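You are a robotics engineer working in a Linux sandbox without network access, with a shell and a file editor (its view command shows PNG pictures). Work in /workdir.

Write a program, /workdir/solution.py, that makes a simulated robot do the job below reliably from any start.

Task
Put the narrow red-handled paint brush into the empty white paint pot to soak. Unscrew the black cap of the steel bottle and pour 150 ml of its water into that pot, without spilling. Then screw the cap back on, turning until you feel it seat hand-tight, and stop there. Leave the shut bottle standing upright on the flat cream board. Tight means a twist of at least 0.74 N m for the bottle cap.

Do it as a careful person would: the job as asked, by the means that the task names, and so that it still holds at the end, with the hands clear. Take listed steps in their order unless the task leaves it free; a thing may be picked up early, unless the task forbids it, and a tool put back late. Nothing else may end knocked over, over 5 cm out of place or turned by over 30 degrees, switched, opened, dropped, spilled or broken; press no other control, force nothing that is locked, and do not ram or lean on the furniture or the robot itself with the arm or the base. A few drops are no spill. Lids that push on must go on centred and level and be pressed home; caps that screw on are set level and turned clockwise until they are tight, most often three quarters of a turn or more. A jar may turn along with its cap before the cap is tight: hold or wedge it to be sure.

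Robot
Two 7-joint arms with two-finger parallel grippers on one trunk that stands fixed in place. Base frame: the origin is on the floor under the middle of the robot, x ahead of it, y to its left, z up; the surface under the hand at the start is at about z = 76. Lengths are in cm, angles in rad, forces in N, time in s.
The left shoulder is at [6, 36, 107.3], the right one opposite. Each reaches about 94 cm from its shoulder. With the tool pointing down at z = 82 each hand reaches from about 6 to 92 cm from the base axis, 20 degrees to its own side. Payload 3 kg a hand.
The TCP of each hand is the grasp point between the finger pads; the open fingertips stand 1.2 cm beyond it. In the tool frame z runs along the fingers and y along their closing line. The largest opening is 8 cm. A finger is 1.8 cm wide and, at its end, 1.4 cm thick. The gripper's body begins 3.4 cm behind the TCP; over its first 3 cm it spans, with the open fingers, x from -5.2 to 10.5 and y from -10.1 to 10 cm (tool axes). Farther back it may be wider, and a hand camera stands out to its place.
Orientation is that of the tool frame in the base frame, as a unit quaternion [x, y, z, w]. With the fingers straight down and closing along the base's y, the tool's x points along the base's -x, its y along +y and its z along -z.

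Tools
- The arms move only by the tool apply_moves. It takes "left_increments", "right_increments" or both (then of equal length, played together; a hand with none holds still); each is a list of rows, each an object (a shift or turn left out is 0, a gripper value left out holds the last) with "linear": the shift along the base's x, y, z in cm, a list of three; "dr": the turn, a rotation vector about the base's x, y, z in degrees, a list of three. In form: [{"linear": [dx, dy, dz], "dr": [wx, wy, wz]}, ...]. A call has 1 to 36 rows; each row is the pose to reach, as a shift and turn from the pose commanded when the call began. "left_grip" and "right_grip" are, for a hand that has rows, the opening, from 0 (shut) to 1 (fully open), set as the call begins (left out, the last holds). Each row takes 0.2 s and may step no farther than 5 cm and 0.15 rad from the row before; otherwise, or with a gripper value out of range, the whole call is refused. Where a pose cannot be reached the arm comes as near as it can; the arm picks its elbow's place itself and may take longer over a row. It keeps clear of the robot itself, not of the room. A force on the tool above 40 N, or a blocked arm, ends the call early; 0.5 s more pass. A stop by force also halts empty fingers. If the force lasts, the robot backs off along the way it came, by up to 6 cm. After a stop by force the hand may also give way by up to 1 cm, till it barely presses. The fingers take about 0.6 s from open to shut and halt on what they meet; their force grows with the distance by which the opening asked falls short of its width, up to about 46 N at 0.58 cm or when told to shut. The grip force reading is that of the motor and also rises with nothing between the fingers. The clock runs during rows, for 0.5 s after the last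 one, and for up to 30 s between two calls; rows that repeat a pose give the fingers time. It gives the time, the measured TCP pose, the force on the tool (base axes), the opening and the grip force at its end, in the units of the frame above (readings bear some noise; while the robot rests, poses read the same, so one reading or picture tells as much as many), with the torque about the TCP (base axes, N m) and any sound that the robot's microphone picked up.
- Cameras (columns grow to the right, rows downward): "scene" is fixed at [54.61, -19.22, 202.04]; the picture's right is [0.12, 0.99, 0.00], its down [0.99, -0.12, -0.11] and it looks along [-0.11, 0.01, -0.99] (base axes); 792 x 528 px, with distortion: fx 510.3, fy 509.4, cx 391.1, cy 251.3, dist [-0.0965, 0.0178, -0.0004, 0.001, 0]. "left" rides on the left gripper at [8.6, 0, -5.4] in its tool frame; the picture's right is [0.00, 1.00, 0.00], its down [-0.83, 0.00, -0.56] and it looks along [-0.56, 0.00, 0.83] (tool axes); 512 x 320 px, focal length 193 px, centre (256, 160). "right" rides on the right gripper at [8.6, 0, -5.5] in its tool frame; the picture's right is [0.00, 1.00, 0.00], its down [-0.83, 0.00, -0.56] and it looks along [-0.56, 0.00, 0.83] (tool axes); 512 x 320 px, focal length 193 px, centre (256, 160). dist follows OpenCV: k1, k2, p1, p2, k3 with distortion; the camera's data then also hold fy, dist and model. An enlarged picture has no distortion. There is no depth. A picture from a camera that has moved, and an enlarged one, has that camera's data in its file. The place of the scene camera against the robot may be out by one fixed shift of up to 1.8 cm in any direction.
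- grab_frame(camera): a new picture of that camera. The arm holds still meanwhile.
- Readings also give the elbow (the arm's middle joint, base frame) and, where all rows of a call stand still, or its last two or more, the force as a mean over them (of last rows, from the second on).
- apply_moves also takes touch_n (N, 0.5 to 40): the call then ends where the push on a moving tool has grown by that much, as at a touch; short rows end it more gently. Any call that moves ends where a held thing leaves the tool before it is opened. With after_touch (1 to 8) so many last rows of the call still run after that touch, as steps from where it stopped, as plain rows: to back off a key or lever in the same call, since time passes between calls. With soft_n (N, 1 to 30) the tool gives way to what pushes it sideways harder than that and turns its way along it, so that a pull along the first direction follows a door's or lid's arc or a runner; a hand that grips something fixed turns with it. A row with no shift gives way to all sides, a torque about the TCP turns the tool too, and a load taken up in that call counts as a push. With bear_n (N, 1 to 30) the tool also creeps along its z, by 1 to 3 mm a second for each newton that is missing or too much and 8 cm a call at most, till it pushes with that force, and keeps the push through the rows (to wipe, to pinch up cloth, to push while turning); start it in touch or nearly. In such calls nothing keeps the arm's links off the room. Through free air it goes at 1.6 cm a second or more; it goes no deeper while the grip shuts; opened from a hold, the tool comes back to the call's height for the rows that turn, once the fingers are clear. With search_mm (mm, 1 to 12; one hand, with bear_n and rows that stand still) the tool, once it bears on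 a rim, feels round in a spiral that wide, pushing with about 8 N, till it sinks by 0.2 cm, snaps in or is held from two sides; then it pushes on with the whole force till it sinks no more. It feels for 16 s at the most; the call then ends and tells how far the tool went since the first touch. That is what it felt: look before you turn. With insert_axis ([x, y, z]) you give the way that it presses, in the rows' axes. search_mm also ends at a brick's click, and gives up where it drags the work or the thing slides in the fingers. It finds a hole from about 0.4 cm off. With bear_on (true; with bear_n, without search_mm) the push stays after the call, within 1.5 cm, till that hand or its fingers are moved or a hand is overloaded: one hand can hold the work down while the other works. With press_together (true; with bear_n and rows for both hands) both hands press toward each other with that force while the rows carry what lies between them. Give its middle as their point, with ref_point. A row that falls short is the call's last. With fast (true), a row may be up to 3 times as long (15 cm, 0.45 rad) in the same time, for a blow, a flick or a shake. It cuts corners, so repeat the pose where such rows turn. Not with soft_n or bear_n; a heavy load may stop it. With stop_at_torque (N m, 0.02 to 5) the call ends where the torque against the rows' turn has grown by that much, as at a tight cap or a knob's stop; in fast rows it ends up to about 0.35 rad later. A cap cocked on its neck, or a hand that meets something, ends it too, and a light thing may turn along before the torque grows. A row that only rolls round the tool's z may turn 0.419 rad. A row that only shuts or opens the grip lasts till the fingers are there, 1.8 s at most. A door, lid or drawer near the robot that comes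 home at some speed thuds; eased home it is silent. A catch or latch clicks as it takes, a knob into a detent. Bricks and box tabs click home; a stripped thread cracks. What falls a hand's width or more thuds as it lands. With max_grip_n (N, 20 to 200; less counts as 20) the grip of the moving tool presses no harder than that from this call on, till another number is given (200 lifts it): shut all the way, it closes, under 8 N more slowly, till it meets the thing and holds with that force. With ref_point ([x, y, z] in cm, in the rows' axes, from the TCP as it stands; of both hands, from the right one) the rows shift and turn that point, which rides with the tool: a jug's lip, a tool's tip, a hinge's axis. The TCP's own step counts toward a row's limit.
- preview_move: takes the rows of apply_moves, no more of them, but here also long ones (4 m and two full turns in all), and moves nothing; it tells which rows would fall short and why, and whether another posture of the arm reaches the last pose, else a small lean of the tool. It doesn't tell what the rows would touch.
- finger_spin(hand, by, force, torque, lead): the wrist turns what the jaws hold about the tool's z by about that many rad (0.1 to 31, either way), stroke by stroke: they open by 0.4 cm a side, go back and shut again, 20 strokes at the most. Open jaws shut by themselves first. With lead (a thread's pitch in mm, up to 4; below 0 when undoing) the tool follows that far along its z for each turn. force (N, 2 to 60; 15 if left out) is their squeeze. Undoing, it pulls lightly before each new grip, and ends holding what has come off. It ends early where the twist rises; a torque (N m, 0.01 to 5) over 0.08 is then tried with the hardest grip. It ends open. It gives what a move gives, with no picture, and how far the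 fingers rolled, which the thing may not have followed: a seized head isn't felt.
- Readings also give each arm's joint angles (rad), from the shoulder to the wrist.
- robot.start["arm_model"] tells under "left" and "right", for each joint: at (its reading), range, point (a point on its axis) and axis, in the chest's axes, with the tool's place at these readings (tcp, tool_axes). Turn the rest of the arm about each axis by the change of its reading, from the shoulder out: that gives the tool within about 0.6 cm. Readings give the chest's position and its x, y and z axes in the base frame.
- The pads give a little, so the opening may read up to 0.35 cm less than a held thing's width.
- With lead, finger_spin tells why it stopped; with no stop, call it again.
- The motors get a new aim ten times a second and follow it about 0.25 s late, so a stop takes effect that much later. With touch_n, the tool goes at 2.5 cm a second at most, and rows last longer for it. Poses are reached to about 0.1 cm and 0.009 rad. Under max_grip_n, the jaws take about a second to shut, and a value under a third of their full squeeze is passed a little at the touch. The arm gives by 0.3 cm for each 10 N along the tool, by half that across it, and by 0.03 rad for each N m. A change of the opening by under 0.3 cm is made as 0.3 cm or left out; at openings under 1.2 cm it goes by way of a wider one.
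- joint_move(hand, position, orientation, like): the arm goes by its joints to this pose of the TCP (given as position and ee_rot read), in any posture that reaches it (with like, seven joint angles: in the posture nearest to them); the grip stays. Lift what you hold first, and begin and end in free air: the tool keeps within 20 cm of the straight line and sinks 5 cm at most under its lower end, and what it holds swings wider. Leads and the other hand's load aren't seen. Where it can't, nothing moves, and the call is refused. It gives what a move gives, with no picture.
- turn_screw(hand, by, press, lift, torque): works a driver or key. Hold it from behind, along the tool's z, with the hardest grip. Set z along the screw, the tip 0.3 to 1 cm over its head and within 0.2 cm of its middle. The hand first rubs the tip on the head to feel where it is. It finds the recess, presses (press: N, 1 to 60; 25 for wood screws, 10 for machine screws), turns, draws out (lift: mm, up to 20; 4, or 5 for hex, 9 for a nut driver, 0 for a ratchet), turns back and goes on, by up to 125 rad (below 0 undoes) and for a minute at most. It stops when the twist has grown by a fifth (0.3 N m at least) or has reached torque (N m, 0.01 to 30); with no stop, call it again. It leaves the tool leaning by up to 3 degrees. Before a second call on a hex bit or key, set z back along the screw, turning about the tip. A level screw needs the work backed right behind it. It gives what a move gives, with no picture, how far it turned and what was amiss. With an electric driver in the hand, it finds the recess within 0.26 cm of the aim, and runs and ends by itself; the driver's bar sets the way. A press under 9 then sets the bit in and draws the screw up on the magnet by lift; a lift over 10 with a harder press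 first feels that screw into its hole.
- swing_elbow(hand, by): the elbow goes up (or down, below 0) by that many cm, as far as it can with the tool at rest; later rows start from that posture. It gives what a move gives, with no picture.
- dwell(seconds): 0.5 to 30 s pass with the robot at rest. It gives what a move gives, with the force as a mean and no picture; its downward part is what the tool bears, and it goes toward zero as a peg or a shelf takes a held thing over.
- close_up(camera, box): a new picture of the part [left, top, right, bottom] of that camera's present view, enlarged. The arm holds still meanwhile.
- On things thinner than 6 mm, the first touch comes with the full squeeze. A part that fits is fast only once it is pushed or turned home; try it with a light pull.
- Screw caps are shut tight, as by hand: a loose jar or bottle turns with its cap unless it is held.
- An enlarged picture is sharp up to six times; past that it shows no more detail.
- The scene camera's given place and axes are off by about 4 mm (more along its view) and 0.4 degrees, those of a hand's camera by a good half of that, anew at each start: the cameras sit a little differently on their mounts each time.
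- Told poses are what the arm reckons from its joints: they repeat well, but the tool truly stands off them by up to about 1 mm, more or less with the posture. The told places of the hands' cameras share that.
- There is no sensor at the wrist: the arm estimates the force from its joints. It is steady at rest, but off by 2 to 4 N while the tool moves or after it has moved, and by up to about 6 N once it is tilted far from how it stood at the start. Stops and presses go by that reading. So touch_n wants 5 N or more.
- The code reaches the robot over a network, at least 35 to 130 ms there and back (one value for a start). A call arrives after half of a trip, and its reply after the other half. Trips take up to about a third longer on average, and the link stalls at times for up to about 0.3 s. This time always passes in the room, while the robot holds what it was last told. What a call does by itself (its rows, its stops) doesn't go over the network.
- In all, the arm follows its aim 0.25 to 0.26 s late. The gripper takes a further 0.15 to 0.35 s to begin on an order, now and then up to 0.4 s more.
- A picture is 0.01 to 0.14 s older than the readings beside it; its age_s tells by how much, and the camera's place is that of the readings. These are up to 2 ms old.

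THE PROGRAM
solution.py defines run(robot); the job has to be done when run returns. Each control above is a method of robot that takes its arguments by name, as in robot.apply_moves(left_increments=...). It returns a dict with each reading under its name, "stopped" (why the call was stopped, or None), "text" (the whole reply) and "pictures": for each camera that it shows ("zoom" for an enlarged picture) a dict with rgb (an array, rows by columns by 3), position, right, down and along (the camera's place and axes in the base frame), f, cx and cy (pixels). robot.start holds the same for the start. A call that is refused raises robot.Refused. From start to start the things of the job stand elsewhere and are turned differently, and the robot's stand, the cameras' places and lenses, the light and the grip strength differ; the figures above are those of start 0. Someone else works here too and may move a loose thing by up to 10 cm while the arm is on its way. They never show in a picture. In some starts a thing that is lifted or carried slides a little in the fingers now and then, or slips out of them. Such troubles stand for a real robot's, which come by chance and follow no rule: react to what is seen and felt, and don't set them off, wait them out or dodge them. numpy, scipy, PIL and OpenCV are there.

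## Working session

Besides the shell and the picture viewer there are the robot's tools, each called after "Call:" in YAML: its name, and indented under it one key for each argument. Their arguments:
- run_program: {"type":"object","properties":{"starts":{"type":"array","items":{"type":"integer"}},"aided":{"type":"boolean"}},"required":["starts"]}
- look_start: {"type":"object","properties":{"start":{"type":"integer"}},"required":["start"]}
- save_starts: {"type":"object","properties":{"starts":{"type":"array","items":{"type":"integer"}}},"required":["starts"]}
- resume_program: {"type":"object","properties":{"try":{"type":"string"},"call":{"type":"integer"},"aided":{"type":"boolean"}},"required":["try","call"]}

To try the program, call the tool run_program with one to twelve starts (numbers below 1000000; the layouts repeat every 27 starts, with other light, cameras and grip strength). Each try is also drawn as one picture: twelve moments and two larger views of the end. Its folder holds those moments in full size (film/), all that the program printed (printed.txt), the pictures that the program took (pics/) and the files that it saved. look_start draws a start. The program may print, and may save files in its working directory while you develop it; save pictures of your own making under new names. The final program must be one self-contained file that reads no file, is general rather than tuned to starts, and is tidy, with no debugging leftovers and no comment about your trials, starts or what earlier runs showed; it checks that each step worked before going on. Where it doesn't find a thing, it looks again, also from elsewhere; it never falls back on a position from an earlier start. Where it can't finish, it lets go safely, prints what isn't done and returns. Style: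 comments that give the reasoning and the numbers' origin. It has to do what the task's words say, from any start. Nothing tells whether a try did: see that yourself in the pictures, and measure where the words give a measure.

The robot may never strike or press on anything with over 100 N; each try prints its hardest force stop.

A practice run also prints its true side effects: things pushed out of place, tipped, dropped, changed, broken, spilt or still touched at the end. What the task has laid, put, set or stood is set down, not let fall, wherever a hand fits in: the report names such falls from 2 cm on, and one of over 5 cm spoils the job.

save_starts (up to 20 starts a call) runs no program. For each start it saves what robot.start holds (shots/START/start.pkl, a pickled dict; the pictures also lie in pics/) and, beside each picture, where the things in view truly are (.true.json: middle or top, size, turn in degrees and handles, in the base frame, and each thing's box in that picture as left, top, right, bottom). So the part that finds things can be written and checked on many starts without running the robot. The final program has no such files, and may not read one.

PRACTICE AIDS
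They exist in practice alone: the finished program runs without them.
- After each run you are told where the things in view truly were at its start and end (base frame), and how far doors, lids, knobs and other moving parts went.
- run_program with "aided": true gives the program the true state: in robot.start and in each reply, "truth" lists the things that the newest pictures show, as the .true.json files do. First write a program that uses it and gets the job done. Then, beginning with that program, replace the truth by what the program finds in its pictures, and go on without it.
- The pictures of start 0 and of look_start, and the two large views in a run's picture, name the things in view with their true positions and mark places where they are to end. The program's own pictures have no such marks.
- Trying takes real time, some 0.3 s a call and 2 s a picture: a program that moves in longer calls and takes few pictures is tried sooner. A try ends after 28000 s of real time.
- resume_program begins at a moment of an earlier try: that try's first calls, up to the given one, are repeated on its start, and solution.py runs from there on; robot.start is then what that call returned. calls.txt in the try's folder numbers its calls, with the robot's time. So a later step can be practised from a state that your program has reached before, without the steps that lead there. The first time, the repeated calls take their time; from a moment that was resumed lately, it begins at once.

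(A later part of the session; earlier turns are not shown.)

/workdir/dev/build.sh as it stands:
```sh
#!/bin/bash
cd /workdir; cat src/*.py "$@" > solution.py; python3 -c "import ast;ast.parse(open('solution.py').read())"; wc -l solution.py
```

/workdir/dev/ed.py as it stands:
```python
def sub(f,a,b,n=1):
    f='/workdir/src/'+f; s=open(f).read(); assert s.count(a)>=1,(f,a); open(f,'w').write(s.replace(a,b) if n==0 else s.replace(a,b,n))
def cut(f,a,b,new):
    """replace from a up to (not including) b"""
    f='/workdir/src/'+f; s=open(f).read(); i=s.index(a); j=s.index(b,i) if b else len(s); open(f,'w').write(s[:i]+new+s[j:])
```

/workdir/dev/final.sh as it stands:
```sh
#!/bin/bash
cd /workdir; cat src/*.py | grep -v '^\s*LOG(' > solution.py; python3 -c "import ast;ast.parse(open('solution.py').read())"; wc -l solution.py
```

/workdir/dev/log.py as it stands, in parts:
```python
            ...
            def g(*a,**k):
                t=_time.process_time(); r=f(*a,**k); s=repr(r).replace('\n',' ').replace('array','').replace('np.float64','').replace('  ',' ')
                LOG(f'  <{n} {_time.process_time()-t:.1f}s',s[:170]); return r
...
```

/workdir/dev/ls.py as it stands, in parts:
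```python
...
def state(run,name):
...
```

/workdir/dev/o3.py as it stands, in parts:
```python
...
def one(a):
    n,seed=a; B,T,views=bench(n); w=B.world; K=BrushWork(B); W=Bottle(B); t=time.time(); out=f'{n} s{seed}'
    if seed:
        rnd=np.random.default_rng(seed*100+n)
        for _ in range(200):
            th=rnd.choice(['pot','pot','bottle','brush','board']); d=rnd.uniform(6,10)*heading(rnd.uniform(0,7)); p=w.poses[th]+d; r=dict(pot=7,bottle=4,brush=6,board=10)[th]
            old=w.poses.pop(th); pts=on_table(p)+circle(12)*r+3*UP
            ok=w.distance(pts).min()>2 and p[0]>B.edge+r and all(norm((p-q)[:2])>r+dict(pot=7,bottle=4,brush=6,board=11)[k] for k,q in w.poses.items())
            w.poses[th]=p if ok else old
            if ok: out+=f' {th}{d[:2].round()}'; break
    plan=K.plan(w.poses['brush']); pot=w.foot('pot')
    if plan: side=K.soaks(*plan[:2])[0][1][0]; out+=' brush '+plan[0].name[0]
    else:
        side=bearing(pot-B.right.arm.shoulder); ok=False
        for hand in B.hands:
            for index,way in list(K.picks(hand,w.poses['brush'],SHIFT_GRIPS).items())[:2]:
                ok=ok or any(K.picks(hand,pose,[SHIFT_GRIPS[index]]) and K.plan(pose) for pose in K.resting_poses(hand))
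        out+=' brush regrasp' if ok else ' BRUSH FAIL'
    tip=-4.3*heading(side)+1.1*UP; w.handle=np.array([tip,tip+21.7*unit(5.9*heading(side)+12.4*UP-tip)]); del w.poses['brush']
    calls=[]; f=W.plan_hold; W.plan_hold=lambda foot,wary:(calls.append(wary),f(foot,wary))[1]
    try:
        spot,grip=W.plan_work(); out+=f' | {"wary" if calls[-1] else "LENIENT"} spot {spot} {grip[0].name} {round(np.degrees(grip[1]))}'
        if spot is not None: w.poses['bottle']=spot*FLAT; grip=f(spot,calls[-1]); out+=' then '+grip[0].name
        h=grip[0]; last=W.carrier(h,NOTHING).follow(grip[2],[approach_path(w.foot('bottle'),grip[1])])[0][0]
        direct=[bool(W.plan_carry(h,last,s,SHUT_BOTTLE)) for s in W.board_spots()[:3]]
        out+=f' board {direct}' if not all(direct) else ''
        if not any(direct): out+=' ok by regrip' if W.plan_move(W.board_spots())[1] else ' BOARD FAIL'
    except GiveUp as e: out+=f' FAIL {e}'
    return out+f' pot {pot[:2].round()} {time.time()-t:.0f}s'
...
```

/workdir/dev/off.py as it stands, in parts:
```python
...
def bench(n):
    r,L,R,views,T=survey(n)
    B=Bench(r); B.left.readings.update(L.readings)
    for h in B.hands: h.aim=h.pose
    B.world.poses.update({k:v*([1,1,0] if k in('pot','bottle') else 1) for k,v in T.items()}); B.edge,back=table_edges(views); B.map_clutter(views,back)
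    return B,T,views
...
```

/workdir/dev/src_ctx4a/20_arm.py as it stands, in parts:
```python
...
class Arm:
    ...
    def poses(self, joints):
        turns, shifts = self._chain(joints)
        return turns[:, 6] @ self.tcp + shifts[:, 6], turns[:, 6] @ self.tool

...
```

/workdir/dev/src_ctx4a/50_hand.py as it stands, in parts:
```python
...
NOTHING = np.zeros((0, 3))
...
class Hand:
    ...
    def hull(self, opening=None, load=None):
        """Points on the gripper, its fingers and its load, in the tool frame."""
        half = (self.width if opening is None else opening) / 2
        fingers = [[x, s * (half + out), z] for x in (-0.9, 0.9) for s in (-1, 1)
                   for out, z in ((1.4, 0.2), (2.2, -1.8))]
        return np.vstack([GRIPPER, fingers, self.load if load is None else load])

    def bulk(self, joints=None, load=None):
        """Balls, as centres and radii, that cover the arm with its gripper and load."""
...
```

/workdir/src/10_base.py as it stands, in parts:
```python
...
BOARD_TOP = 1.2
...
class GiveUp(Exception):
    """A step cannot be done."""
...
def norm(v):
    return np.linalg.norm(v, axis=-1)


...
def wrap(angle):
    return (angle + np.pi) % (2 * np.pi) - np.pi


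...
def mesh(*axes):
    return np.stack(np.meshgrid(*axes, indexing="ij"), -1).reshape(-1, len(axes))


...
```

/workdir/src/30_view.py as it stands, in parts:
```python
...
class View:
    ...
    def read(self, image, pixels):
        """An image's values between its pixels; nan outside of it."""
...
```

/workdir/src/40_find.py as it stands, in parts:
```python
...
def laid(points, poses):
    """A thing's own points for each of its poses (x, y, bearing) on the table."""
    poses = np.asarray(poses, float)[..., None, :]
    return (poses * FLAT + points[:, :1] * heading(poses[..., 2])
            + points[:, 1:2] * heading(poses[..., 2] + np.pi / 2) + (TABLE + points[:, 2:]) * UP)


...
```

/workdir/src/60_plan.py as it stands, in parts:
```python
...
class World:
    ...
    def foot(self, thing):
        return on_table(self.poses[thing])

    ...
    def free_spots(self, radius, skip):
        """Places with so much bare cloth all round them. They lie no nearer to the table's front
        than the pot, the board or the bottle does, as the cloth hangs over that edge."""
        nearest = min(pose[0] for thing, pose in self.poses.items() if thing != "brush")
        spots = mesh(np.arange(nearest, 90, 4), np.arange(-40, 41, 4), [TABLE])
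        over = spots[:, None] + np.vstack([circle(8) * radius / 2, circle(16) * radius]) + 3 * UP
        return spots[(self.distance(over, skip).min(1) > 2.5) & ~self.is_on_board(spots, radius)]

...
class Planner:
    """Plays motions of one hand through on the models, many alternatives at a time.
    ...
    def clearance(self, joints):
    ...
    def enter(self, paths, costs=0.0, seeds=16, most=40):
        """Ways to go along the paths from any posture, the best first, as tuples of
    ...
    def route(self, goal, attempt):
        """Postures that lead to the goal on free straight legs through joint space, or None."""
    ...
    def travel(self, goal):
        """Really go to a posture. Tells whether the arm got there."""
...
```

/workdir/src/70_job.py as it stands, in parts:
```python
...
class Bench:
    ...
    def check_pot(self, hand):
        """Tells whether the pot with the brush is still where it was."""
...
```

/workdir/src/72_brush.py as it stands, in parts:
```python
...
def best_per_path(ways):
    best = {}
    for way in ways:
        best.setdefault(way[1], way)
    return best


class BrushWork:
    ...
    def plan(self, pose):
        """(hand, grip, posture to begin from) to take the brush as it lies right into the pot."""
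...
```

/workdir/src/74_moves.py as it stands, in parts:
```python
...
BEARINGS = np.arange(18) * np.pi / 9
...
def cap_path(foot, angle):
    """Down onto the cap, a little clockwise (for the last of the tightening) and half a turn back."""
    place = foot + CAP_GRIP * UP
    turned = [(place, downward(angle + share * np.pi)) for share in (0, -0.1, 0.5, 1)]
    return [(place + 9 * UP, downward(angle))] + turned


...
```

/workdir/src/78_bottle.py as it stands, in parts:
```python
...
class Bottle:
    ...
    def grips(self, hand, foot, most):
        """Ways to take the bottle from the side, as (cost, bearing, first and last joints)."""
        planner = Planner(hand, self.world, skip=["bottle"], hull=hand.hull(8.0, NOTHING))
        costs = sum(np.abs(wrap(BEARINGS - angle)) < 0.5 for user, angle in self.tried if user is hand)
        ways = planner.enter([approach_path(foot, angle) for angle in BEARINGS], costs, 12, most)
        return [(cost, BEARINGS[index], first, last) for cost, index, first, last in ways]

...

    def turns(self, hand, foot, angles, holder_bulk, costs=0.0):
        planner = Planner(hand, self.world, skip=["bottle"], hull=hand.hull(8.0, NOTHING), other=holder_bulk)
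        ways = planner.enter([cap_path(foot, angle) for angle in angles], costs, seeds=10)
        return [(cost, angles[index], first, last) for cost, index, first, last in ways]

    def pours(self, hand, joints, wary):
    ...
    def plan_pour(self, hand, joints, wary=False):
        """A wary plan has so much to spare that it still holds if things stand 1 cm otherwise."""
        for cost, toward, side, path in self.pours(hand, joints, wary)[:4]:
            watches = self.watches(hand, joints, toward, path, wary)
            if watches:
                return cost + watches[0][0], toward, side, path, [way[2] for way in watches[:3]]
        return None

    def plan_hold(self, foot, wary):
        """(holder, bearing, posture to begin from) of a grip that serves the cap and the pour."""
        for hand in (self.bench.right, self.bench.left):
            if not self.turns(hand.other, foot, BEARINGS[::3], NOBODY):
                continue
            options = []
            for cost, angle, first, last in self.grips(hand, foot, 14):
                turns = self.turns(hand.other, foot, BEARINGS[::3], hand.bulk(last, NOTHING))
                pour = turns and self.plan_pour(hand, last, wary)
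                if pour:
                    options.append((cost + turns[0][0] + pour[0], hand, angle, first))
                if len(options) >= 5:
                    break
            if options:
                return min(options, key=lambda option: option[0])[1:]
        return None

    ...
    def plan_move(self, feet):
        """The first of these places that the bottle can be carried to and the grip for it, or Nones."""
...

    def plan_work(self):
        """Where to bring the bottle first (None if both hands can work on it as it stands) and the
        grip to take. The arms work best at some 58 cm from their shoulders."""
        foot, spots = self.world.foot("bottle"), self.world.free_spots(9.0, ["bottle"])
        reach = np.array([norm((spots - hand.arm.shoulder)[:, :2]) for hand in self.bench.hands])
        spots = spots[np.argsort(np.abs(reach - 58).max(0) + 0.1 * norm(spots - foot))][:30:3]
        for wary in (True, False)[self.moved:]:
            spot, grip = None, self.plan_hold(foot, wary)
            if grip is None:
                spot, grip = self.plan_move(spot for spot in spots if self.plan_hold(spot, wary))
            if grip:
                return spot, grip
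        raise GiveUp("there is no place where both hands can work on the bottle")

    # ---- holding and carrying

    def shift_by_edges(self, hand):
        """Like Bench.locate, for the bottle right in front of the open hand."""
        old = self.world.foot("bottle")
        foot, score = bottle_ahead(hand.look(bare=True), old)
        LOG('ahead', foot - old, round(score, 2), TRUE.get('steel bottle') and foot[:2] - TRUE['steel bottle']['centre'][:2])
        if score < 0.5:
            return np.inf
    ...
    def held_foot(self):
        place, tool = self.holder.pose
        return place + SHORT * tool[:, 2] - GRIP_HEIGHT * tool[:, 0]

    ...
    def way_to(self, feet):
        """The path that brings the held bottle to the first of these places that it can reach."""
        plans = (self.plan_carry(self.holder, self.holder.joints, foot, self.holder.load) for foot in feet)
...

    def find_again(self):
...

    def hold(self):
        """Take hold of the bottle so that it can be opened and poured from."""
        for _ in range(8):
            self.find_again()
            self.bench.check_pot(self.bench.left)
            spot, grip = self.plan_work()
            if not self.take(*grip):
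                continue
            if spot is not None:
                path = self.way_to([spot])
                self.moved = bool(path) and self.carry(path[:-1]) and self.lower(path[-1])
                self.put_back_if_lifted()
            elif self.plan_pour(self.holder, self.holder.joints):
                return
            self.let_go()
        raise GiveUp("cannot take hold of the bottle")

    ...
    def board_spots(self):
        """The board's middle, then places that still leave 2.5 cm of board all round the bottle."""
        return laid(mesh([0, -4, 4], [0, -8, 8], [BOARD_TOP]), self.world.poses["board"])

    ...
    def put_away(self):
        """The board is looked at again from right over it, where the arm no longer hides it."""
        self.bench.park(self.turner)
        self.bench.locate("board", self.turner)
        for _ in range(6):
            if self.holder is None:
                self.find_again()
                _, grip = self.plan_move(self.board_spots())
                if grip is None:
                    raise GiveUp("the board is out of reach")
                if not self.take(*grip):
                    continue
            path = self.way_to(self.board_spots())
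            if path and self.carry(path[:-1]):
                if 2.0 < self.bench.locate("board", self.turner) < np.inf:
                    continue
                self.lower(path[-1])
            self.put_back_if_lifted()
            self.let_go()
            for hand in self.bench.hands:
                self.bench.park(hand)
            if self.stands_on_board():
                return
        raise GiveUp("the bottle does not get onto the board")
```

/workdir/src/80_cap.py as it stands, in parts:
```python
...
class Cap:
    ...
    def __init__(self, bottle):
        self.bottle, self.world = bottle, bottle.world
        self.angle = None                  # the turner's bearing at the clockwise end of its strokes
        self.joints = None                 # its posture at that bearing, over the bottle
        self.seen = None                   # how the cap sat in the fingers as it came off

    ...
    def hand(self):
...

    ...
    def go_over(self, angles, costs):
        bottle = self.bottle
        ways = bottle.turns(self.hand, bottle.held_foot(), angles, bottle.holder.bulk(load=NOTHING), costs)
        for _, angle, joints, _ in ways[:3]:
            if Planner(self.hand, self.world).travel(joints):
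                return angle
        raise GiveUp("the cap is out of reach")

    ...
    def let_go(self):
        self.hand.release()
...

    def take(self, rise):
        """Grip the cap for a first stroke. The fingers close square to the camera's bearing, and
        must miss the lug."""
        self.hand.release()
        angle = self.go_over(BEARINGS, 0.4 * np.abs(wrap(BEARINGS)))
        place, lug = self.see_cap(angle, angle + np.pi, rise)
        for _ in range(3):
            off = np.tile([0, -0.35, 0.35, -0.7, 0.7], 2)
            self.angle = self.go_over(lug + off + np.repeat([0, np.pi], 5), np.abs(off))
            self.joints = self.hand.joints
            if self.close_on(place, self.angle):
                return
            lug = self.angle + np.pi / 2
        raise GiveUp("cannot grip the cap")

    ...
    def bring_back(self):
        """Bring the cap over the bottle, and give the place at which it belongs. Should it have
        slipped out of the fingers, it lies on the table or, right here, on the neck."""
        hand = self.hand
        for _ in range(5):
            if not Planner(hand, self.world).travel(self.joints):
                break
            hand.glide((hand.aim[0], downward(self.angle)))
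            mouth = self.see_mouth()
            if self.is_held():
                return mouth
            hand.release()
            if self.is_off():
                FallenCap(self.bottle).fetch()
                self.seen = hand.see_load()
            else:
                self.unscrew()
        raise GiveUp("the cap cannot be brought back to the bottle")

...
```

```bash
cd /workdir; cat > dev/q.py <<'E'
exec(open('dev/ls.py').read())
B,W=state('runs/040_start98','hold'); foot=W.held_foot(); print(foot, B.world.poses, B.world.handle)
def show(bulk,foot,tag):
    for m,s in((1,.05),(.5,.05),(0,.05),(-1,.05),(1.6,.13)):
        pl=Planner(B.left,B.world,skip=['bottle'],hull=B.left.hull(8.0,NOTHING),other=bulk,margin=m,spare=s)
        ws=pl.enter([cap_path(foot,a) for a in BEARINGS],0.,seeds=10)
        print(tag,m,s,len(ws),[(round(w[0],1),round(np.degrees(BEARINGS[w[1]]))) for w in ws[:5]], ws and (pl.clearance(np.array([ws[0][2],ws[0][3]])),ws[0][2]))
show(B.right.bulk(load=NOTHING),foot,'real')
ws=W.turns(B.left,foot,BEARINGS,B.right.bulk(load=NOTHING),0.4*np.abs(wrap(BEARINGS)))
P=Planner(B.left,B.world)
for w in ws[:5]: print(w[:2],w[2],P.clearance(np.array([B.left.joints,w[2]])),[P.route(w[2],a) is not None for a in range(4)])
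E
python3 dev/q.py
```

```text
[ 49.4  -12.4   75.94] {'pot': array([57.58, 21.16,  0.  ]), 'board': array([ 42.94, -40.92,   0.86])} [[-1.63 -4.19  1.1 ]
 [ 3.7   9.52 17.05]]
real 1 0.05 0 [] []
real 0.5 0.05 0 [] []
real 0 0.05 0 [] []
real -1 0.05 3 [(np.float64(1.3), 220), (np.float64(1.4), 120), (np.float64(2.4), 240)] (array([ 3.06, -0.64]), array([ 0.01,  0.51,  1.03,  1.6 , -0.45,  1.29, -1.33]))
real 1.6 0.13 0 [] []
```

```bash
cd /workdir; cat > dev/q.py <<'E'
exec(open('dev/ls.py').read())
B,W=state('runs/040_start98','brush'); B.world.poses['bottle']=np.array([50.07,-12.9,0]); foot=B.world.foot('bottle')
real=np.array([1.28, 0.57, -0.36, 2.44, -1.8, 1.34, -0.11])
for cost,angle,first,last in W.grips(B.right,foot,14):
    out=[]
    for m,s in((1,.05),(1.6,.13),(2.5,.13)):
        pl=Planner(B.left,B.world,skip=['bottle'],hull=B.left.hull(8.0,NOTHING),other=B.right.bulk(last,NOTHING),margin=m,spare=s)
        ws=pl.enter([cap_path(foot,a) for a in BEARINGS[::3]],0.,seeds=10); out.append((len(ws),ws and round(ws[0][0],2)))
    p=W.plan_pour(B.right,last,True)
    print(round(cost,2),round(np.degrees(angle)),first,last,out,p and round(p[0],2))
E
python3 dev/q.py
```

```text
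0.12 100 [-0.27  0.6   0.04  2.12  1.18  1.72  0.4 ] [-0.12  0.66  0.17  2.19  1.38  1.52  0.32] [(12, np.float64(0.24)), (11, np.float64(0.48)), (11, np.float64(0.84))] None
0.12 100 [-0.19  0.6  -0.04  2.12  1.21  1.75  0.39] [-0.05  0.65  0.09  2.19  1.41  1.56  0.31] [(12, np.float64(0.24)), (11, np.float64(0.48)), (11, np.float64(0.84))] None
0.12 80 [-0.27  0.42 -0.01  2.48  1.48  1.6   0.24] [-0.1   0.56  0.17  2.4   1.76  1.45  0.17] [(12, np.float64(0.25)), (11, np.float64(0.49)), (11, np.float64(0.85))] None
0.13 100 [-0.02  0.61 -0.23  2.11  1.27  1.84  0.36] [ 0.13  0.65 -0.09  2.18  1.48  1.66  0.3 ] [(12, np.float64(0.29)), (10, np.float64(0.53)), (10, np.float64(0.89))] None
0.15 80 [-0.59  0.44  0.31  2.49  1.41  1.48  0.25] [-0.41  0.62  0.46  2.39  1.68  1.29  0.15] [(12, np.float64(0.25)), (11, np.float64(0.49)), (11, np.float64(0.85))] None
0.15 320 [ 1.11  0.56  0.11  2.21 -1.29  1.74 -0.35] [ 0.96  0.62 -0.04  2.24 -1.51  1.57 -0.28] [(0, []), (0, []), (0, [])] 2.2
0.15 80 [ 0.09  0.44 -0.36  2.48  1.55  1.73  0.23] [ 0.24  0.56 -0.16  2.4   1.86  1.6   0.2 ] [(11, np.float64(0.26)), (10, np.float64(0.5)), (10, np.float64(0.86))] None
0.16 300 [ 1.2   0.76 -0.08  1.81 -1.01  1.86 -0.51] [ 1.07  0.74 -0.17  2.   -1.14  1.64 -0.41] [(0, []), (0, []), (0, [])] 2.2
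0.16 340 [ 1.11  0.38  0.12  2.56 -1.58  1.62 -0.2 ] [ 0.95  0.54 -0.06  2.44 -1.89  1.49 -0.14] [(0, []), (0, []), (0, [])] 2.19
0.17 340 [ 1.38  0.38 -0.14  2.56 -1.53  1.53 -0.2 ] [ 1.21  0.56 -0.31  2.43 -1.82  1.37 -0.12] [(0, []), (0, []), (0, [])] 2.19
0.17 80 [ 0.15  0.45 -0.42  2.48  1.56  1.76  0.23] [ 0.3   0.57 -0.22  2.41  1.87  1.63  0.21] [(11, np.float64(0.27)), (10, np.float64(0.51)), (9, np.float64(0.87))] None
0.17 340 [ 0.97  0.39  0.26  2.56 -1.6   1.67 -0.2 ] [ 0.81  0.54  0.07  2.45 -1.92  1.55 -0.16] [(0, []), (0, []), (0, [])] 2.19
0.18 100 [ 0.22  0.67 -0.47  2.1   1.36  1.96  0.34] [ 0.37  0.68 -0.33  2.18  1.57  1.79  0.3 ] [(0, []), (0, []), (0, [])] None
0.19 340 [ 1.52  0.39 -0.27  2.57 -1.51  1.48 -0.2 ] [ 1.33  0.59 -0.42  2.43 -1.79  1.31 -0.1 ] [(1, np.float64(1.29)), (1, np.float64(1.53)), (0, [])] 2.19
```

```bash
cd /workdir; cat > dev/e.py <<'E'
exec(open('/workdir/dev/ed.py').read())
sub('78_bottle.py','''    def turns(self, hand, foot, angles, holder_bulk, costs=0.0):
        planner = Planner(hand, self.world, skip=["bottle"], hull=hand.hull(8.0, NOTHING), other=holder_bulk)
        ways = planner.enter([cap_path(foot, angle) for angle in angles], costs, seeds=10)
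        return [(cost, angles[index], first, last) for cost, index, first, last in ways]
''','''    def turns(self, hand, foot, angles, holder_bulk, costs=0.0, margin=1.0):
        """Ways to turn the cap, one to a bearing, as (cost, bearing, first joints)."""
        planner = Planner(hand, self.world, skip=["bottle"], hull=hand.hull(8.0, NOTHING), other=holder_bulk,
                          margin=margin)
        ways = planner.enter([cap_path(foot, angle) for angle in angles], costs, seeds=10, most=200)
        return [(cost, angles[index], first) for cost, index, first, _ in best_per_path(ways).values()]

    def turning_cost(self, hand, foot, joints, wary=False):
        """What it costs to work the cap while this hand holds the bottle; infinite unless there is
        a choice of bearings, as the lug may rule one out. An elbow may end 2 cm off its plan."""
        ways = self.turns(hand.other, foot, BEARINGS[::3], hand.bulk(joints, NOTHING), margin=1.0 + 2 * wary)
        return ways[0][0] if len(ways) > 1 else np.inf
''')
sub('78_bottle.py','''                turns = self.turns(hand.other, foot, BEARINGS[::3], hand.bulk(last, NOTHING))
                pour = turns and self.plan_pour(hand, last, wary)
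                if pour:
                    options.append((cost + turns[0][0] + pour[0], hand, angle, first))
''','''                cost += self.turning_cost(hand, foot, last, wary)
                pour = np.isfinite(cost) and self.plan_pour(hand, last, wary)
                if pour:
                    options.append((cost + pour[0], hand, angle, first))
''')
sub('78_bottle.py','''    def plan_work(self):
        """Where to bring the bottle first (None if both hands can work on it as it stands) and the
        grip to take. The arms work best at some 58 cm from their shoulders."""
        foot, spots = self.world.foot("bottle"), self.world.free_spots(9.0, ["bottle"])
''','''    def plan_work(self, cramped):
        """Where to bring the bottle first (None if both hands can work on it as it stands) and the
        grip to take. The arms work best at some 58 cm from their shoulders. Places that have
        proved cramped come last."""
        def is_open(place):
            return not wary or all(norm(place - other) > 5 for other in cramped)

        foot, spots = self.world.foot("bottle"), self.world.free_spots(9.0, ["bottle"])
''')
sub('78_bottle.py','''        for wary in (True, False)[self.moved:]:
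            spot, grip = None, self.plan_hold(foot, wary)
            if grip is None:
                spot, grip = self.plan_move(spot for spot in spots if self.plan_hold(spot, wary))
''','''        for wary in (True, False)[self.moved:]:
            spot, grip = None, is_open(foot) and self.plan_hold(foot, wary)
            if not grip:
                spot, grip = self.plan_move(spot for spot in spots if is_open(spot) and self.plan_hold(spot, wary))
''')
sub('78_bottle.py','''        for _ in range(8):
            self.find_again()
            self.bench.check_pot(self.bench.left)
            spot, grip = self.plan_work()
''','''        cramped = []
        for _ in range(8):
            self.find_again()
            self.bench.check_pot(self.bench.left)
            spot, grip = self.plan_work(cramped)
''')
sub('78_bottle.py','''            elif self.plan_pour(self.holder, self.holder.joints):
                return
            self.let_go()
''','''            elif (np.isfinite(self.turning_cost(self.holder, self.held_foot(), self.holder.joints))
                  and self.plan_pour(self.holder, self.holder.joints)):
                return
            else:
                cramped, self.moved = cramped + [self.held_foot()], False
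            self.let_go()
''')
sub('80_cap.py','''        self.joints = None                 # its posture at that bearing, over the bottle
''','')
sub('80_cap.py','for _, angle, joints, _ in ways[:3]:','for _, angle, joints in ways[:3]:')
sub('80_cap.py','''            off = np.tile([0, -0.35, 0.35, -0.7, 0.7], 2)
            self.angle = self.go_over(lug + off + np.repeat([0, np.pi], 5), np.abs(off))
            self.joints = self.hand.joints
''','''            off = np.tile(np.linspace(-1, 1, 7), 2)
            self.angle = self.go_over(lug + off + np.repeat([0, np.pi], 7), np.abs(off) + off ** 4)
''')
sub('80_cap.py','''        """Grip the cap for a first stroke. The fingers close square to the camera's bearing, and
        must miss the lug."""''','''        """Grip the cap for a first stroke. The fingers close square to the camera's bearing, and
        miss the lug if that is within 1.1 rad of this bearing or of its opposite."""''')
sub('80_cap.py','''            if not Planner(hand, self.world).travel(self.joints):
                break
''','''            self.angle = self.go_over(self.angle + BEARINGS, 0.4 * np.abs(wrap(BEARINGS)))
''')
E
python3 dev/e.py; grep -n "self.joints" src/80_cap.py src/79_fallen.py; sed -i 's/W.plan_work()/W.plan_work([])/' dev/o3.py; time python3 dev/o3.py 0 | cut -c1-150
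```

```text
0 s0 brush r | wary spot None right 120 pot [55.  7.] 7s
1 s0 brush r | wary spot [52.2  0.  76. ] right 100 then right pot [66. 28.] 34s
2 s0 brush regrasp | wary spot None right 120 pot [47.  8.] 7s
3 s0 brush r | wary spot None right 100 pot [54. 13.] 7s
4 s0 brush regrasp | wary spot [69.2 12.  76. ] right 40 then right pot [ 87. -25.] 78s
5 s0 brush l | wary spot None right 80 pot [56. 14.] 7s
6 s0 brush l | wary spot None right 80 pot [74.  4.] 7s
7 s0 brush r | wary spot None right 120 pot [42. 18.] 10s
8 s0 brush l | wary spot None right 20 pot [63. 23.] 9s
9 s0 brush l | wary spot None right 60 pot [46. 28.] 7s
10 s0 brush r | wary spot None right 100 pot [67. 20.] 7s
11 s0 brush l | wary spot None right 80 pot [51.  6.] 10s
12 s0 brush l | wary spot None right 120 pot [53. 32.] 8s
13 s0 brush regrasp | wary spot None right 80 pot [45. 22.] 10s
14 s0 brush l | wary spot None right 80 pot [40. 28.] 10s
15 s0 brush l | wary spot None right 160 pot [57.  7.] 9s
16 s0 brush l | wary spot None right 80 pot [34. 14.] 8s
17 s0 brush r | wary spot [51.  0. 76.] right 100 then right pot [58. 21.] 35s
18 s0 brush l | wary spot None left 20 board [False, False, False] ok by regrip pot [50.  5.] 11s
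19 s0 brush l | wary spot None right 340 pot [48. 36.] 9s
20 s0 brush l | wary spot None right 120 pot [63.  9.] 7s
21 s0 brush l | wary spot None right 80 pot [64. 29.] 12s
22 s0 brush l | wary spot None right 0 pot [ 67. -10.] 10s
23 s0 brush regrasp | wary spot None right 60 pot [37. 10.] 9s
24 s0 brush l | wary spot [52.2  0.  76. ] right 120 then right pot [59. 38.] 21s
25 s0 brush r | wary spot None right 40 pot [55. 22.] 3s
26 s0 brush regrasp | wary spot None right 100 pot [42. 29.] 10s
real	3m16.391s
user	6m4.555s
sys	0m16.666s
```

```bash
cd /workdir; cat > dev/e.py <<'E'
exec(open('/workdir/dev/ed.py').read())
cut('78_bottle.py','    def plan_work(self, cramped):','    # ---- holding and carrying','''    def plan_work(self, cramped):
        """Where to bring the bottle first (None if both hands can work on it as it stands) and the
        grip to take. The arms work best at some 58 cm from their shoulders. A wary plan also keeps
        away from the places that have proved cramped."""
        def grip_at(place, wary):
            shunned = wary and any(norm(place - other) < 5 for other in cramped)
            return None if shunned else self.plan_hold(place, wary)

        foot, spots = self.world.foot("bottle"), self.world.free_spots(9.0, ["bottle"])
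        reach = np.array([norm((spots - hand.arm.shoulder)[:, :2]) for hand in self.bench.hands])
        spots = spots[np.argsort(np.abs(reach - 58).max(0) + 0.1 * norm(spots - foot))][:30:3]
        for wary in (True, False)[self.moved:]:
            spot, grip = None, grip_at(foot, wary)
            if grip is None:
                spot, grip = self.plan_move(spot for spot in spots if grip_at(spot, wary))
            if grip:
                return spot, grip
        raise GiveUp("there is no place where both hands can work on the bottle")

''')
E
python3 dev/e.py; sed -n '/def hold(self)/,/def put_back(self)/p' src/78_bottle.py; sed -n '/def bring_back/,/def seat/p' src/80_cap.py; dev/final.sh; python3 dev/lint.py; time python3 dev/o3.py 1 2 | grep -v "wary spot None.* pot \[.*\] [0-9]\{1,2\}s$" | cut -c1-170
```

```text
    def hold(self):
        """Take hold of the bottle so that it can be opened and poured from."""
        cramped = []
        for _ in range(8):
            self.find_again()
            self.bench.check_pot(self.bench.left)
            spot, grip = self.plan_work(cramped)
            if not self.take(*grip):
                continue
            if spot is not None:
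                path = self.way_to([spot])
                self.moved = bool(path) and self.carry(path[:-1]) and self.lower(path[-1])
                self.put_back_if_lifted()
            elif (np.isfinite(self.turning_cost(self.holder, self.held_foot(), self.holder.joints))
                  and self.plan_pour(self.holder, self.holder.joints)):
                return
            else:
                cramped, self.moved = cramped + [self.held_foot()], False
            self.let_go()
        raise GiveUp("cannot take hold of the bottle")

    def put_back(self):
    def bring_back(self):
        """Bring the cap over the bottle, and give the place at which it belongs. Should it have
        slipped out of the fingers, it lies on the table or, right here, on the neck."""
        hand = self.hand
        for _ in range(5):
            self.angle = self.go_over(self.angle + BEARINGS, 0.4 * np.abs(wrap(BEARINGS)))
            hand.glide((hand.aim[0], downward(self.angle)))
            mouth = self.see_mouth()
            if self.is_held():
                return mouth
            hand.release()
            if self.is_off():
                FallenCap(self.bottle).fetch()
                self.seen = hand.see_load()
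            else:
                self.unscrew()
        raise GiveUp("the cap cannot be brought back to the bottle")

    def seat(self, miss):
2448 solution.py
unused top ['run']
unused attr []
4 s1 brush[1. 9.] brush regrasp | wary spot [69.2 12.  76. ] right 40 then right pot [ 87. -25.] 63s
6 s1 bottle[4. 5.] brush l | wary spot [ 62.1 -12.   76. ] right 100 then right pot [74.  4.] 32s
9 s1 bottle[ 5. -8.] brush l | wary spot [53.2  0.  76. ] right 340 then right pot [46. 28.] 34s
18 s1 pot[8. 2.] brush l | wary spot [ 56.4 -12.   76. ] right 100 then right pot [58.  7.] 34s
24 s1 board[8. 4.] brush l | wary spot [52.2  0.  76. ] right 120 then right pot [59. 38.] 22s
4 s2 brush[-3. -9.] brush regrasp | wary spot [69.2 12.  76. ] right 40 then right pot [ 87. -25.] 58s
17 s2 brush[ 4. -8.] brush l | wary spot [51.  0. 76.] right 100 then right pot [58. 21.] 25s
24 s2 board[-3. -6.] brush l | wary spot [52.2  0.  76. ] right 120 then right pot [59. 38.] 21s
real	5m36.617s
user	10m17.726s
sys	0m38.477s
```

```bash
cd /workdir; dev/build.sh dev/log.py dev/t4.py
```

```text
2571 solution.py
```

Call:
run_program:
  starts: [125,105,106,107,108,109,110,111,112,113,114,126]

```text
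start 125: the program ran to its end; ended at 344 s after 258 calls; force stops 0; side effects: none; picture: runs/041_start125/film.png
truly, at the start (base frame, cm): narrow paint brush middle [31.1, 4.4, 76.7], turned -75.0 degrees; paint pot middle [57.7, 21.2, 82.0], turned -104.0 degrees; steel bottle middle [49.8, -12.7, 87.9], turned -135.0 degrees; sample board middle [43.0, -41.0, 76.6], turned 50.0 degrees; bottle cap middle [49.3, -13.1, 100.5], turned -136.0 degrees
truly, at the end (base frame, cm): narrow paint brush middle [58.8, 23.0, 84.6], turned -118.0 degrees; paint pot middle [57.7, 21.2, 82.0], turned -104.0 degrees; steel bottle middle [43.9, -42.2, 89.1], turned 148.0 degrees; sample board middle [43.0, -41.0, 76.6], turned 49.0 degrees; bottle cap middle [44.4, -42.6, 101.8], turned -33.0 degrees
truly, parts that move: pole grip slides from 0 (shut) to 360 (open) mm: -0 at the start, -0 to -0 on the way, -0 at the end; pole locking collar turns from 0 (shut) to 90 (open) degrees: 0 at the start, 0 to 0 on the way, 0 at the end
Done, with 155 ml in the pot.

start 105: the program ran to its end; ended at 361 s after 278 calls; force stops 0; side effects: none; picture: runs/041_start105/film.png
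truly, at the start (base frame, cm): narrow paint brush middle [30.9, 30.2, 76.7], turned 137.0 degrees; paint pot middle [58.8, 38.5, 82.0], turned -47.0 degrees; steel bottle middle [28.2, 9.8, 87.9], turned 77.0 degrees; sample board middle [52.0, -27.1, 76.6], turned -51.0 degrees; bottle cap middle [28.3, 10.4, 100.5], turned 77.0 degrees; tin lid middle [59.0, 58.0, 88.8], turned -75.0 degrees
truly, at the end (base frame, cm): narrow paint brush middle [59.9, 40.4, 84.6], turned -118.0 degrees; paint pot middle [58.8, 38.5, 82.0], turned -47.0 degrees; steel bottle middle [51.6, -27.3, 89.1], turned 36.0 degrees; sample board middle [52.0, -27.1, 76.6], turned -51.0 degrees; bottle cap middle [51.1, -27.8, 101.8], turned -137.0 degrees
truly, parts that move: pole grip slides from 0 (shut) to 360 (open) mm: -0 at the start, -0 to -0 on the way, -0 at the end; pole locking collar turns from 0 (shut) to 90 (open) degrees: 0 at the start, 0 to 0 on the way, 0 at the end
Done, with 155 ml in the pot.

start 106: the program ran to its end; ended at 289 s after 245 calls; force stops 0; side effects: none; picture: runs/041_start106/film.png
truly, at the start (base frame, cm): narrow paint brush middle [36.7, 27.1, 76.7], turned -109.0 degrees; paint pot middle [55.0, 22.1, 82.0], turned 176.0 degrees; steel bottle middle [64.8, -8.8, 87.9], turned -154.0 degrees; sample board middle [40.6, -19.2, 76.6], turned 37.0 degrees; bottle cap middle [64.2, -9.1, 100.5], turned -154.0 degrees; tin lid middle [54.0, 53.0, 88.8], turned -75.0 degrees
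truly, at the end (base frame, cm): narrow paint brush middle [56.3, 23.8, 84.6], turned -121.0 degrees; paint pot middle [55.0, 22.1, 82.0], turned 176.0 degrees; steel bottle middle [40.9, -18.8, 89.1], turned -127.0 degrees; sample board middle [40.6, -19.2, 76.6], turned 37.0 degrees; bottle cap middle [41.3, -18.3, 101.8], turned 56.0 degrees
truly, parts that move: pole grip slides from 0 (shut) to 360 (open) mm: -0 at the start, -0 to -0 on the way, -0 at the end; pole locking collar turns from 0 (shut) to 90 (open) degrees: 0 at the start, 0 to 0 on the way, 0 at the end
Done, with 152 ml in the pot.

start 107: the program ran to its end; ended at 367 s after 279 calls; force stops 0; side effects: none; picture: runs/041_start107/film.png
truly, at the start (base frame, cm): narrow paint brush middle [24.9, 23.6, 76.7], turned -91.0 degrees; paint pot middle [42.5, 28.6, 82.0], turned 126.0 degrees; steel bottle middle [51.1, -8.6, 87.9], turned -88.0 degrees; sample board middle [34.1, -40.3, 76.6], turned 87.0 degrees; bottle cap middle [51.1, -9.2, 100.5], turned -88.0 degrees; tin lid middle [54.0, 53.0, 88.8], turned -75.0 degrees; navy paint tin middle [54.0, 53.0, 82.2], turned -75.0 degrees
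truly, at the end (base frame, cm): narrow paint brush middle [42.3, 30.8, 84.6], turned -90.0 degrees; paint pot middle [42.5, 28.6, 82.0], turned 126.0 degrees; steel bottle middle [34.3, -40.5, 89.1], turned -61.0 degrees; sample board middle [34.1, -40.3, 76.6], turned 87.0 degrees; bottle cap middle [34.1, -39.9, 101.8], turned 110.0 degrees
truly, parts that move: pole grip slides from 0 (shut) to 360 (open) mm: -0 at the start, -0 to -0 on the way, -0 at the end
Done, with 159 ml in the pot.

start 108: the program ran to its end; ended at 320 s after 262 calls; force stops 0; side effects: none; picture: runs/041_start108/film.png
truly, at the start (base frame, cm): narrow paint brush middle [29.3, 7.4, 76.7], turned 105.0 degrees; paint pot middle [54.7, 7.4, 82.0], turned 52.0 degrees; steel bottle middle [31.7, -15.2, 87.9], turned 153.0 degrees; sample board middle [69.8, -47.2, 76.6], turned 106.0 degrees; bottle cap middle [31.1, -14.9, 100.5], turned 153.0 degrees
truly, at the end (base frame, cm): narrow paint brush middle [56.4, 8.7, 84.6], turned -143.0 degrees; paint pot middle [54.7, 7.4, 82.0], turned 52.0 degrees; steel bottle middle [70.0, -47.0, 89.1], turned 91.0 degrees; sample board middle [69.8, -47.2, 76.6], turned 106.0 degrees; bottle cap middle [70.0, -47.6, 101.8], turned -82.0 degrees
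truly, parts that move: pole grip slides from 0 (shut) to 360 (open) mm: -0 at the start, -0 to -0 on the way, -0 at the end; caulking gun trigger turns from 0 (shut) to 24 (open) degrees: -0 at the start, -0 to -0 on the way, -0 at the end; rod release plate turns from 0 (shut) to 7 (open) degrees: -0 at the start, -0 to -0 on the way, -0 at the end; plunger rod slides from 0 (shut) to 180 (open) mm: 0 at the start, 0 to 0 on the way, 0 at the end
Done, with 157 ml in the pot.

start 109: the program ran to its end; ended at 302 s after 245 calls; force stops 0; side effects: none; picture: runs/041_start109/film.png
truly, at the start (base frame, cm): narrow paint brush middle [28.1, 25.1, 76.7], turned -109.0 degrees; paint pot middle [65.8, 27.5, 82.0], turned 106.0 degrees; steel bottle middle [40.2, -16.6, 87.9], turned -128.0 degrees; sample board middle [61.0, -38.5, 76.6], turned 16.0 degrees; bottle cap middle [39.8, -17.1, 100.5], turned -128.0 degrees; tin lid middle [59.0, 53.0, 88.8], turned -75.0 degrees
truly, at the end (base frame, cm): narrow paint brush middle [67.7, 26.4, 84.6], turned 146.0 degrees; paint pot middle [65.8, 27.5, 82.0], turned 106.0 degrees; steel bottle middle [61.0, -38.5, 89.1], turned -133.0 degrees; sample board middle [61.0, -38.5, 76.6], turned 16.0 degrees; bottle cap middle [61.4, -38.0, 101.8], turned 55.0 degrees
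truly, parts that move: pole grip slides from 0 (shut) to 360 (open) mm: -0 at the start, -0 to -0 on the way, -0 at the end; pole locking collar turns from 0 (shut) to 90 (open) degrees: 0 at the start, 0 to 0 on the way, 0 at the end
Done, with 147 ml in the pot.

start 110: the program ran to its end; ended at 349 s after 283 calls; force stops 0; side effects: none; picture: runs/041_start110/film.png
truly, at the start (base frame, cm): narrow paint brush middle [46.7, 30.7, 76.7], turned -146.0 degrees; paint pot middle [47.4, 7.8, 82.0], turned 4.0 degrees; steel bottle middle [25.3, -7.7, 87.9], turned 32.0 degrees; sample board middle [50.0, -30.4, 76.6], turned 110.0 degrees; tin lid middle [54.0, 48.0, 88.8], turned -75.0 degrees; wide paint brush middle [77.5, 24.6, 76.7], turned -86.0 degrees
truly, at the end (base frame, cm): narrow paint brush middle [48.2, 9.9, 84.6], turned -114.0 degrees; paint pot middle [47.4, 7.8, 82.0], turned 4.0 degrees; steel bottle middle [50.2, -30.3, 89.1], turned 15.0 degrees; sample board middle [50.0, -30.4, 76.6], turned 110.0 degrees; bottle cap middle [49.6, -30.5, 101.8], turned -161.0 degrees
truly, parts that move: pole grip slides from 0 (shut) to 360 (open) mm: -0 at the start, -0 to -0 on the way, -0 at the end; pole locking collar turns from 0 (shut) to 90 (open) degrees: 0 at the start, 0 to 0 on the way, 0 at the end
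Done, with 156 ml in the pot.

start 111: the program ran to its end; ended at 288 s after 236 calls; force stops 0; side effects: none; picture: runs/041_start111/film.png
truly, at the start (base frame, cm): narrow paint brush middle [34.6, 36.4, 76.7], turned -7.0 degrees; paint pot middle [54.4, 12.6, 82.0], turned -113.0 degrees; steel bottle middle [35.3, -13.9, 87.9], turned 32.0 degrees; sample board middle [32.4, -34.1, 76.6], turned -69.0 degrees; bottle cap middle [35.8, -13.6, 100.5], turned 32.0 degrees
truly, at the end (base frame, cm): narrow paint brush middle [56.2, 13.9, 84.6], turned -152.0 degrees; paint pot middle [54.4, 12.6, 82.0], turned -113.0 degrees; steel bottle middle [32.9, -34.2, 89.1], turned 54.0 degrees; sample board middle [32.4, -34.1, 76.6], turned -69.0 degrees; bottle cap middle [32.6, -34.8, 101.8], turned -117.0 degrees
truly, parts that move: pole grip slides from 0 (shut) to 360 (open) mm: -0 at the start, -0 to -0 on the way, -0 at the end
Done, with 149 ml in the pot.

start 112: the program ran to its end; ended at 457 s after 334 calls; force stops 0; side effects: none; picture: runs/041_start112/film.png
truly, at the start (base frame, cm): narrow paint brush middle [82.2, -1.6, 76.7], turned 161.0 degrees; paint pot middle [87.4, -25.3, 82.0], turned 18.0 degrees; steel bottle middle [69.2, -30.5, 87.9], turned 38.0 degrees; sample board middle [79.2, -62.8, 76.6], turned -35.0 degrees; bottle cap middle [69.7, -30.1, 100.5], turned 38.0 degrees
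truly, at the end (base frame, cm): narrow paint brush middle [88.5, -27.2, 84.6], turned 118.0 degrees; paint pot middle [87.4, -25.3, 82.0], turned 18.0 degrees; steel bottle middle [79.4, -62.4, 89.1], turned 9.0 degrees; sample board middle [79.2, -62.8, 76.6], turned -35.0 degrees; bottle cap middle [78.8, -62.7, 101.8], turned -159.0 degrees
Done, with 149 ml in the pot.

start 113: the program ran to its end; ended at 293 s after 236 calls; force stops 0; side effects: none; picture: runs/041_start113/film.png
truly, at the start (base frame, cm): narrow paint brush middle [29.8, -1.5, 76.7], turned 7.0 degrees; paint pot middle [55.5, 13.8, 82.0], turned -60.0 degrees; steel bottle middle [49.5, -14.0, 87.9], turned 73.0 degrees; sample board middle [43.8, -36.6, 76.6], turned -110.0 degrees; bottle cap middle [49.7, -13.4, 100.5], turned 73.0 degrees
truly, at the end (base frame, cm): narrow paint brush middle [56.6, 15.7, 84.6], turned -120.0 degrees; paint pot middle [55.5, 13.8, 82.0], turned -60.0 degrees; steel bottle middle [42.5, -37.1, 89.1], turned 96.0 degrees; sample board middle [43.8, -36.6, 76.6], turned -110.0 degrees; bottle cap middle [42.4, -37.7, 101.8], turned -101.0 degrees
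truly, parts that move: pole grip slides from 0 (shut) to 360 (open) mm: -0 at the start, -0 to -0 on the way, -0 at the end; pole locking collar turns from 0 (shut) to 90 (open) degrees: 0 at the start, 0 to 0 on the way, 0 at the end
Done, with 150 ml in the pot.

start 114: the program ran to its end; ended at 326 s after 241 calls; force stops 0; side effects: none; picture: runs/041_start114/film.png
truly, at the start (base frame, cm): narrow paint brush middle [58.8, 22.6, 76.7], turned -154.0 degrees; paint pot middle [73.7, 3.9, 82.0], turned -45.0 degrees; steel bottle middle [64.8, -13.6, 87.9], turned -47.0 degrees; sample board middle [62.1, -36.8, 76.6], turned 168.0 degrees; bottle cap middle [65.2, -14.1, 100.5], turned -47.0 degrees
truly, at the end (base frame, cm): narrow paint brush middle [75.6, 5.0, 84.6], turned -150.0 degrees; paint pot middle [73.7, 3.9, 82.0], turned -45.0 degrees; steel bottle middle [62.2, -36.4, 89.1], turned -30.0 degrees; sample board middle [62.1, -36.8, 76.6], turned 168.0 degrees; bottle cap middle [61.6, -36.2, 101.8], turned 156.0 degrees
truly, parts that move: pole grip slides from 0 (shut) to 360 (open) mm: -0 at the start, -0 to -0 on the way, -0 at the end
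Done, with 148 ml in the pot.

start 126: the program ran to its end; ended at 360 s after 268 calls; force stops 0; side effects: none; picture: runs/041_start126/film.png
truly, at the start (base frame, cm): narrow paint brush middle [49.2, 27.7, 76.7], turned -104.0 degrees; paint pot middle [50.0, 5.2, 82.0], turned 172.0 degrees; steel bottle middle [64.2, -16.9, 87.9], turned -59.0 degrees; sample board middle [56.4, -46.5, 76.6], turned 127.0 degrees; bottle cap middle [64.5, -17.4, 100.5], turned -59.0 degrees
truly, at the end (base frame, cm): narrow paint brush middle [52.0, 6.1, 84.6], turned -150.0 degrees; paint pot middle [50.0, 5.2, 82.0], turned 172.0 degrees; steel bottle middle [62.8, -42.1, 89.1], turned -57.0 degrees; sample board middle [56.4, -46.5, 76.6], turned 127.0 degrees; bottle cap middle [62.4, -41.6, 101.8], turned 127.0 degrees
Done, with 152 ml in the pot.
```

```bash
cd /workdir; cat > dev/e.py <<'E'
exec(open('/workdir/dev/ed.py').read())
sub('78_bottle.py','''        """The board's middle, then places that still leave 2.5 cm of board all round the bottle."""
        return laid(mesh([0, -4, 4], [0, -8, 8], [BOARD_TOP]), self.world.poses["board"])''','''        """From the board's middle outward, places that leave 2.5 cm of board all round the bottle."""
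        spots = mesh([0, -4, 4], [0, -4, 4, -8, 8], [BOARD_TOP])
        return laid(spots[np.argsort(norm(spots))], self.world.poses["board"])''')
sub('78_bottle.py','''        """The board is looked at again from right over it, where the arm no longer hides it."""''','''        """The board is looked at again from right over it, where the arm no longer hides it. If
        the grip of the pour does not reach near its middle, the bottle is taken anew."""''')
sub('78_bottle.py','''        for _ in range(6):
            if self.holder is None:''','''        for attempt in range(6):
            if self.holder is None:''')
sub('78_bottle.py','path = self.way_to(self.board_spots())','path = self.way_to(self.board_spots()[:None if attempt else 5])')
E
python3 dev/e.py
cat > dev/scan.py <<'E'
import sys,glob,re,numpy as np
for f in sorted(sum([glob.glob(f'/workdir/runs/{a}_start*/log.txt') for a in sys.argv[1:]],[])):
    L=open(f).read().split('\n'); g=lambda p:[l for l in L if re.match(p,l)]
    tw=g('tighten'); tw=re.search(r'\[(.*?)\]',tw[-1])[1] if tw else '-'
    sag=[float(l.split()[1]) for l in g('sag')]
    print(f.split('/')[3][4:],'twist',tw,'turned',[l.split()[1][:4] for l in g('turned')],'calm',[round(float(l.split()[2])) for l in g('calm')],'sag',max(sag or [0]),
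      'take',''.join(l.split()[-1][0] for l in g('  <take')),'pick',''.join(l.split()[-1][0] for l in g('  <pick')),'putin',''.join(l.split()[-1][0] for l in g('  <put_in')),'seat',len(g('cap seat')),'srch',len(g('cap search')),'lift',''.join(l.split()[-1][0] for l in g('  <lift_off')),
      'board',''.join(l.split()[-1].replace('np.','')[0] for l in g('  <stands')),'REF' *len(g('REFUSED')),'FALL'*len(g('likely')),'OOR%d'%sum('out of reach' in l for l in L) if any('out of reach' in l for l in L) else '',g('GIVEUP') or '')
E
python3 dev/scan.py 040 041; dev/build.sh dev/log.py dev/t4.py
```

```text
start100 twist 1.11 1.   turned ['6.19'] calm [137, 153] sag 0.5 take T pick T putin T seat 1 srch 0 lift T board T    
start101 twist 1.07 1.33 turned ['6.25'] calm [149] sag 4.75 take T pick T putin T seat 1 srch 1 lift T board T    
start102 twist 1.17 1.24 turned ['6.27'] calm [158] sag 0.0 take T pick T putin T seat 1 srch 1 lift T board T    
start103 twist 1.23 1.29 turned ['6.25'] calm [133, 151] sag 0.75 take T pick T putin T seat 1 srch 0 lift T board T    
start104 twist 1.24 1.23 turned ['6.37'] calm [141, 147] sag 0.5 take T pick T putin T seat 1 srch 0 lift T board T    
start93 twist 1.05 1.15 turned ['6.15'] calm [138, 146] sag 0.5 take T pick T putin T seat 1 srch 1 lift T board T    
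start94 twist 1.3  1.38 turned ['6.38'] calm [152] sag 0.5 take T pick TT putin T seat 1 srch 1 lift T board T    
start95 twist 0.93 1.26 turned ['6.24'] calm [149] sag 4.25 take T pick T putin T seat 1 srch 1 lift T board T    
start96 twist 1.2  0.96 turned ['6.34'] calm [147] sag 0.5 take T pick T putin T seat 1 srch 1 lift T board T    
start97 twist 1.42 1.18 turned ['6.21'] calm [150] sag 0.5 take T pick T putin T seat 1 srch 1 lift T board T REFREF   
start98 twist - turned [] calm [] sag 0 take T pick T putin T seat 0 srch 0 lift  board    OOR3 ['GIVEUP the cap is out of reach']
start99 twist 1.42 1.22 turned ['6.18'] calm [153] sag 0.5 take TT pick T putin T seat 2 srch 1 lift T board FT    
start105 twist 1.22 1.41 turned ['6.30'] calm [155] sag 5.0 take TT pick T putin T seat 1 srch 0 lift T board T    
start106 twist 1.31 1.42 turned ['6.53'] calm [152] sag 0.5 take T pick T putin T seat 1 srch 0 lift T board T    
start107 twist 1.14 1.23 turned ['6.30'] calm [159] sag 0.75 take T pick TT putin T seat 1 srch 0 lift T board T    
start108 twist 1.27 1.21 turned ['6.32'] calm [157] sag 0.5 take T pick T putin T seat 1 srch 0 lift T board T    
start109 twist 1.21 1.33 turned ['6.30'] calm [147] sag 0.5 take T pick T putin T seat 1 srch 0 lift T board T    
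start110 twist 0.84 1.5  turned ['6.22'] calm [156] sag 0.25 take T pick TT putin T seat 1 srch 0 lift T board T    
start111 twist 1.23 0.96 turned ['6.20'] calm [149] sag 1.0 take T pick T putin T seat 1 srch 0 lift T board T    
start112 twist 1.01 1.12 turned ['6.24'] calm [129, 149] sag 1.0 take TT pick TT putin T seat 1 srch 0 lift T board T    
start113 twist 1.32 1.27 turned ['6.24'] calm [150] sag 0.75 take T pick T putin T seat 1 srch 1 lift T board T    
start114 twist 1.16 1.31 turned ['6.26'] calm [148] sag 0.75 take T pick T putin T seat 1 srch 1 lift T board T    
start125 twist 1.24 1.23 turned ['6.31'] calm [155] sag 1.0 take TT pick T putin T seat 1 srch 0 lift T board T    
start126 twist 1.04 1.07 turned ['6.16'] calm [152] sag 4.5 take TT pick T putin T seat 1 srch 1 lift T board T    
2573 solution.py
```

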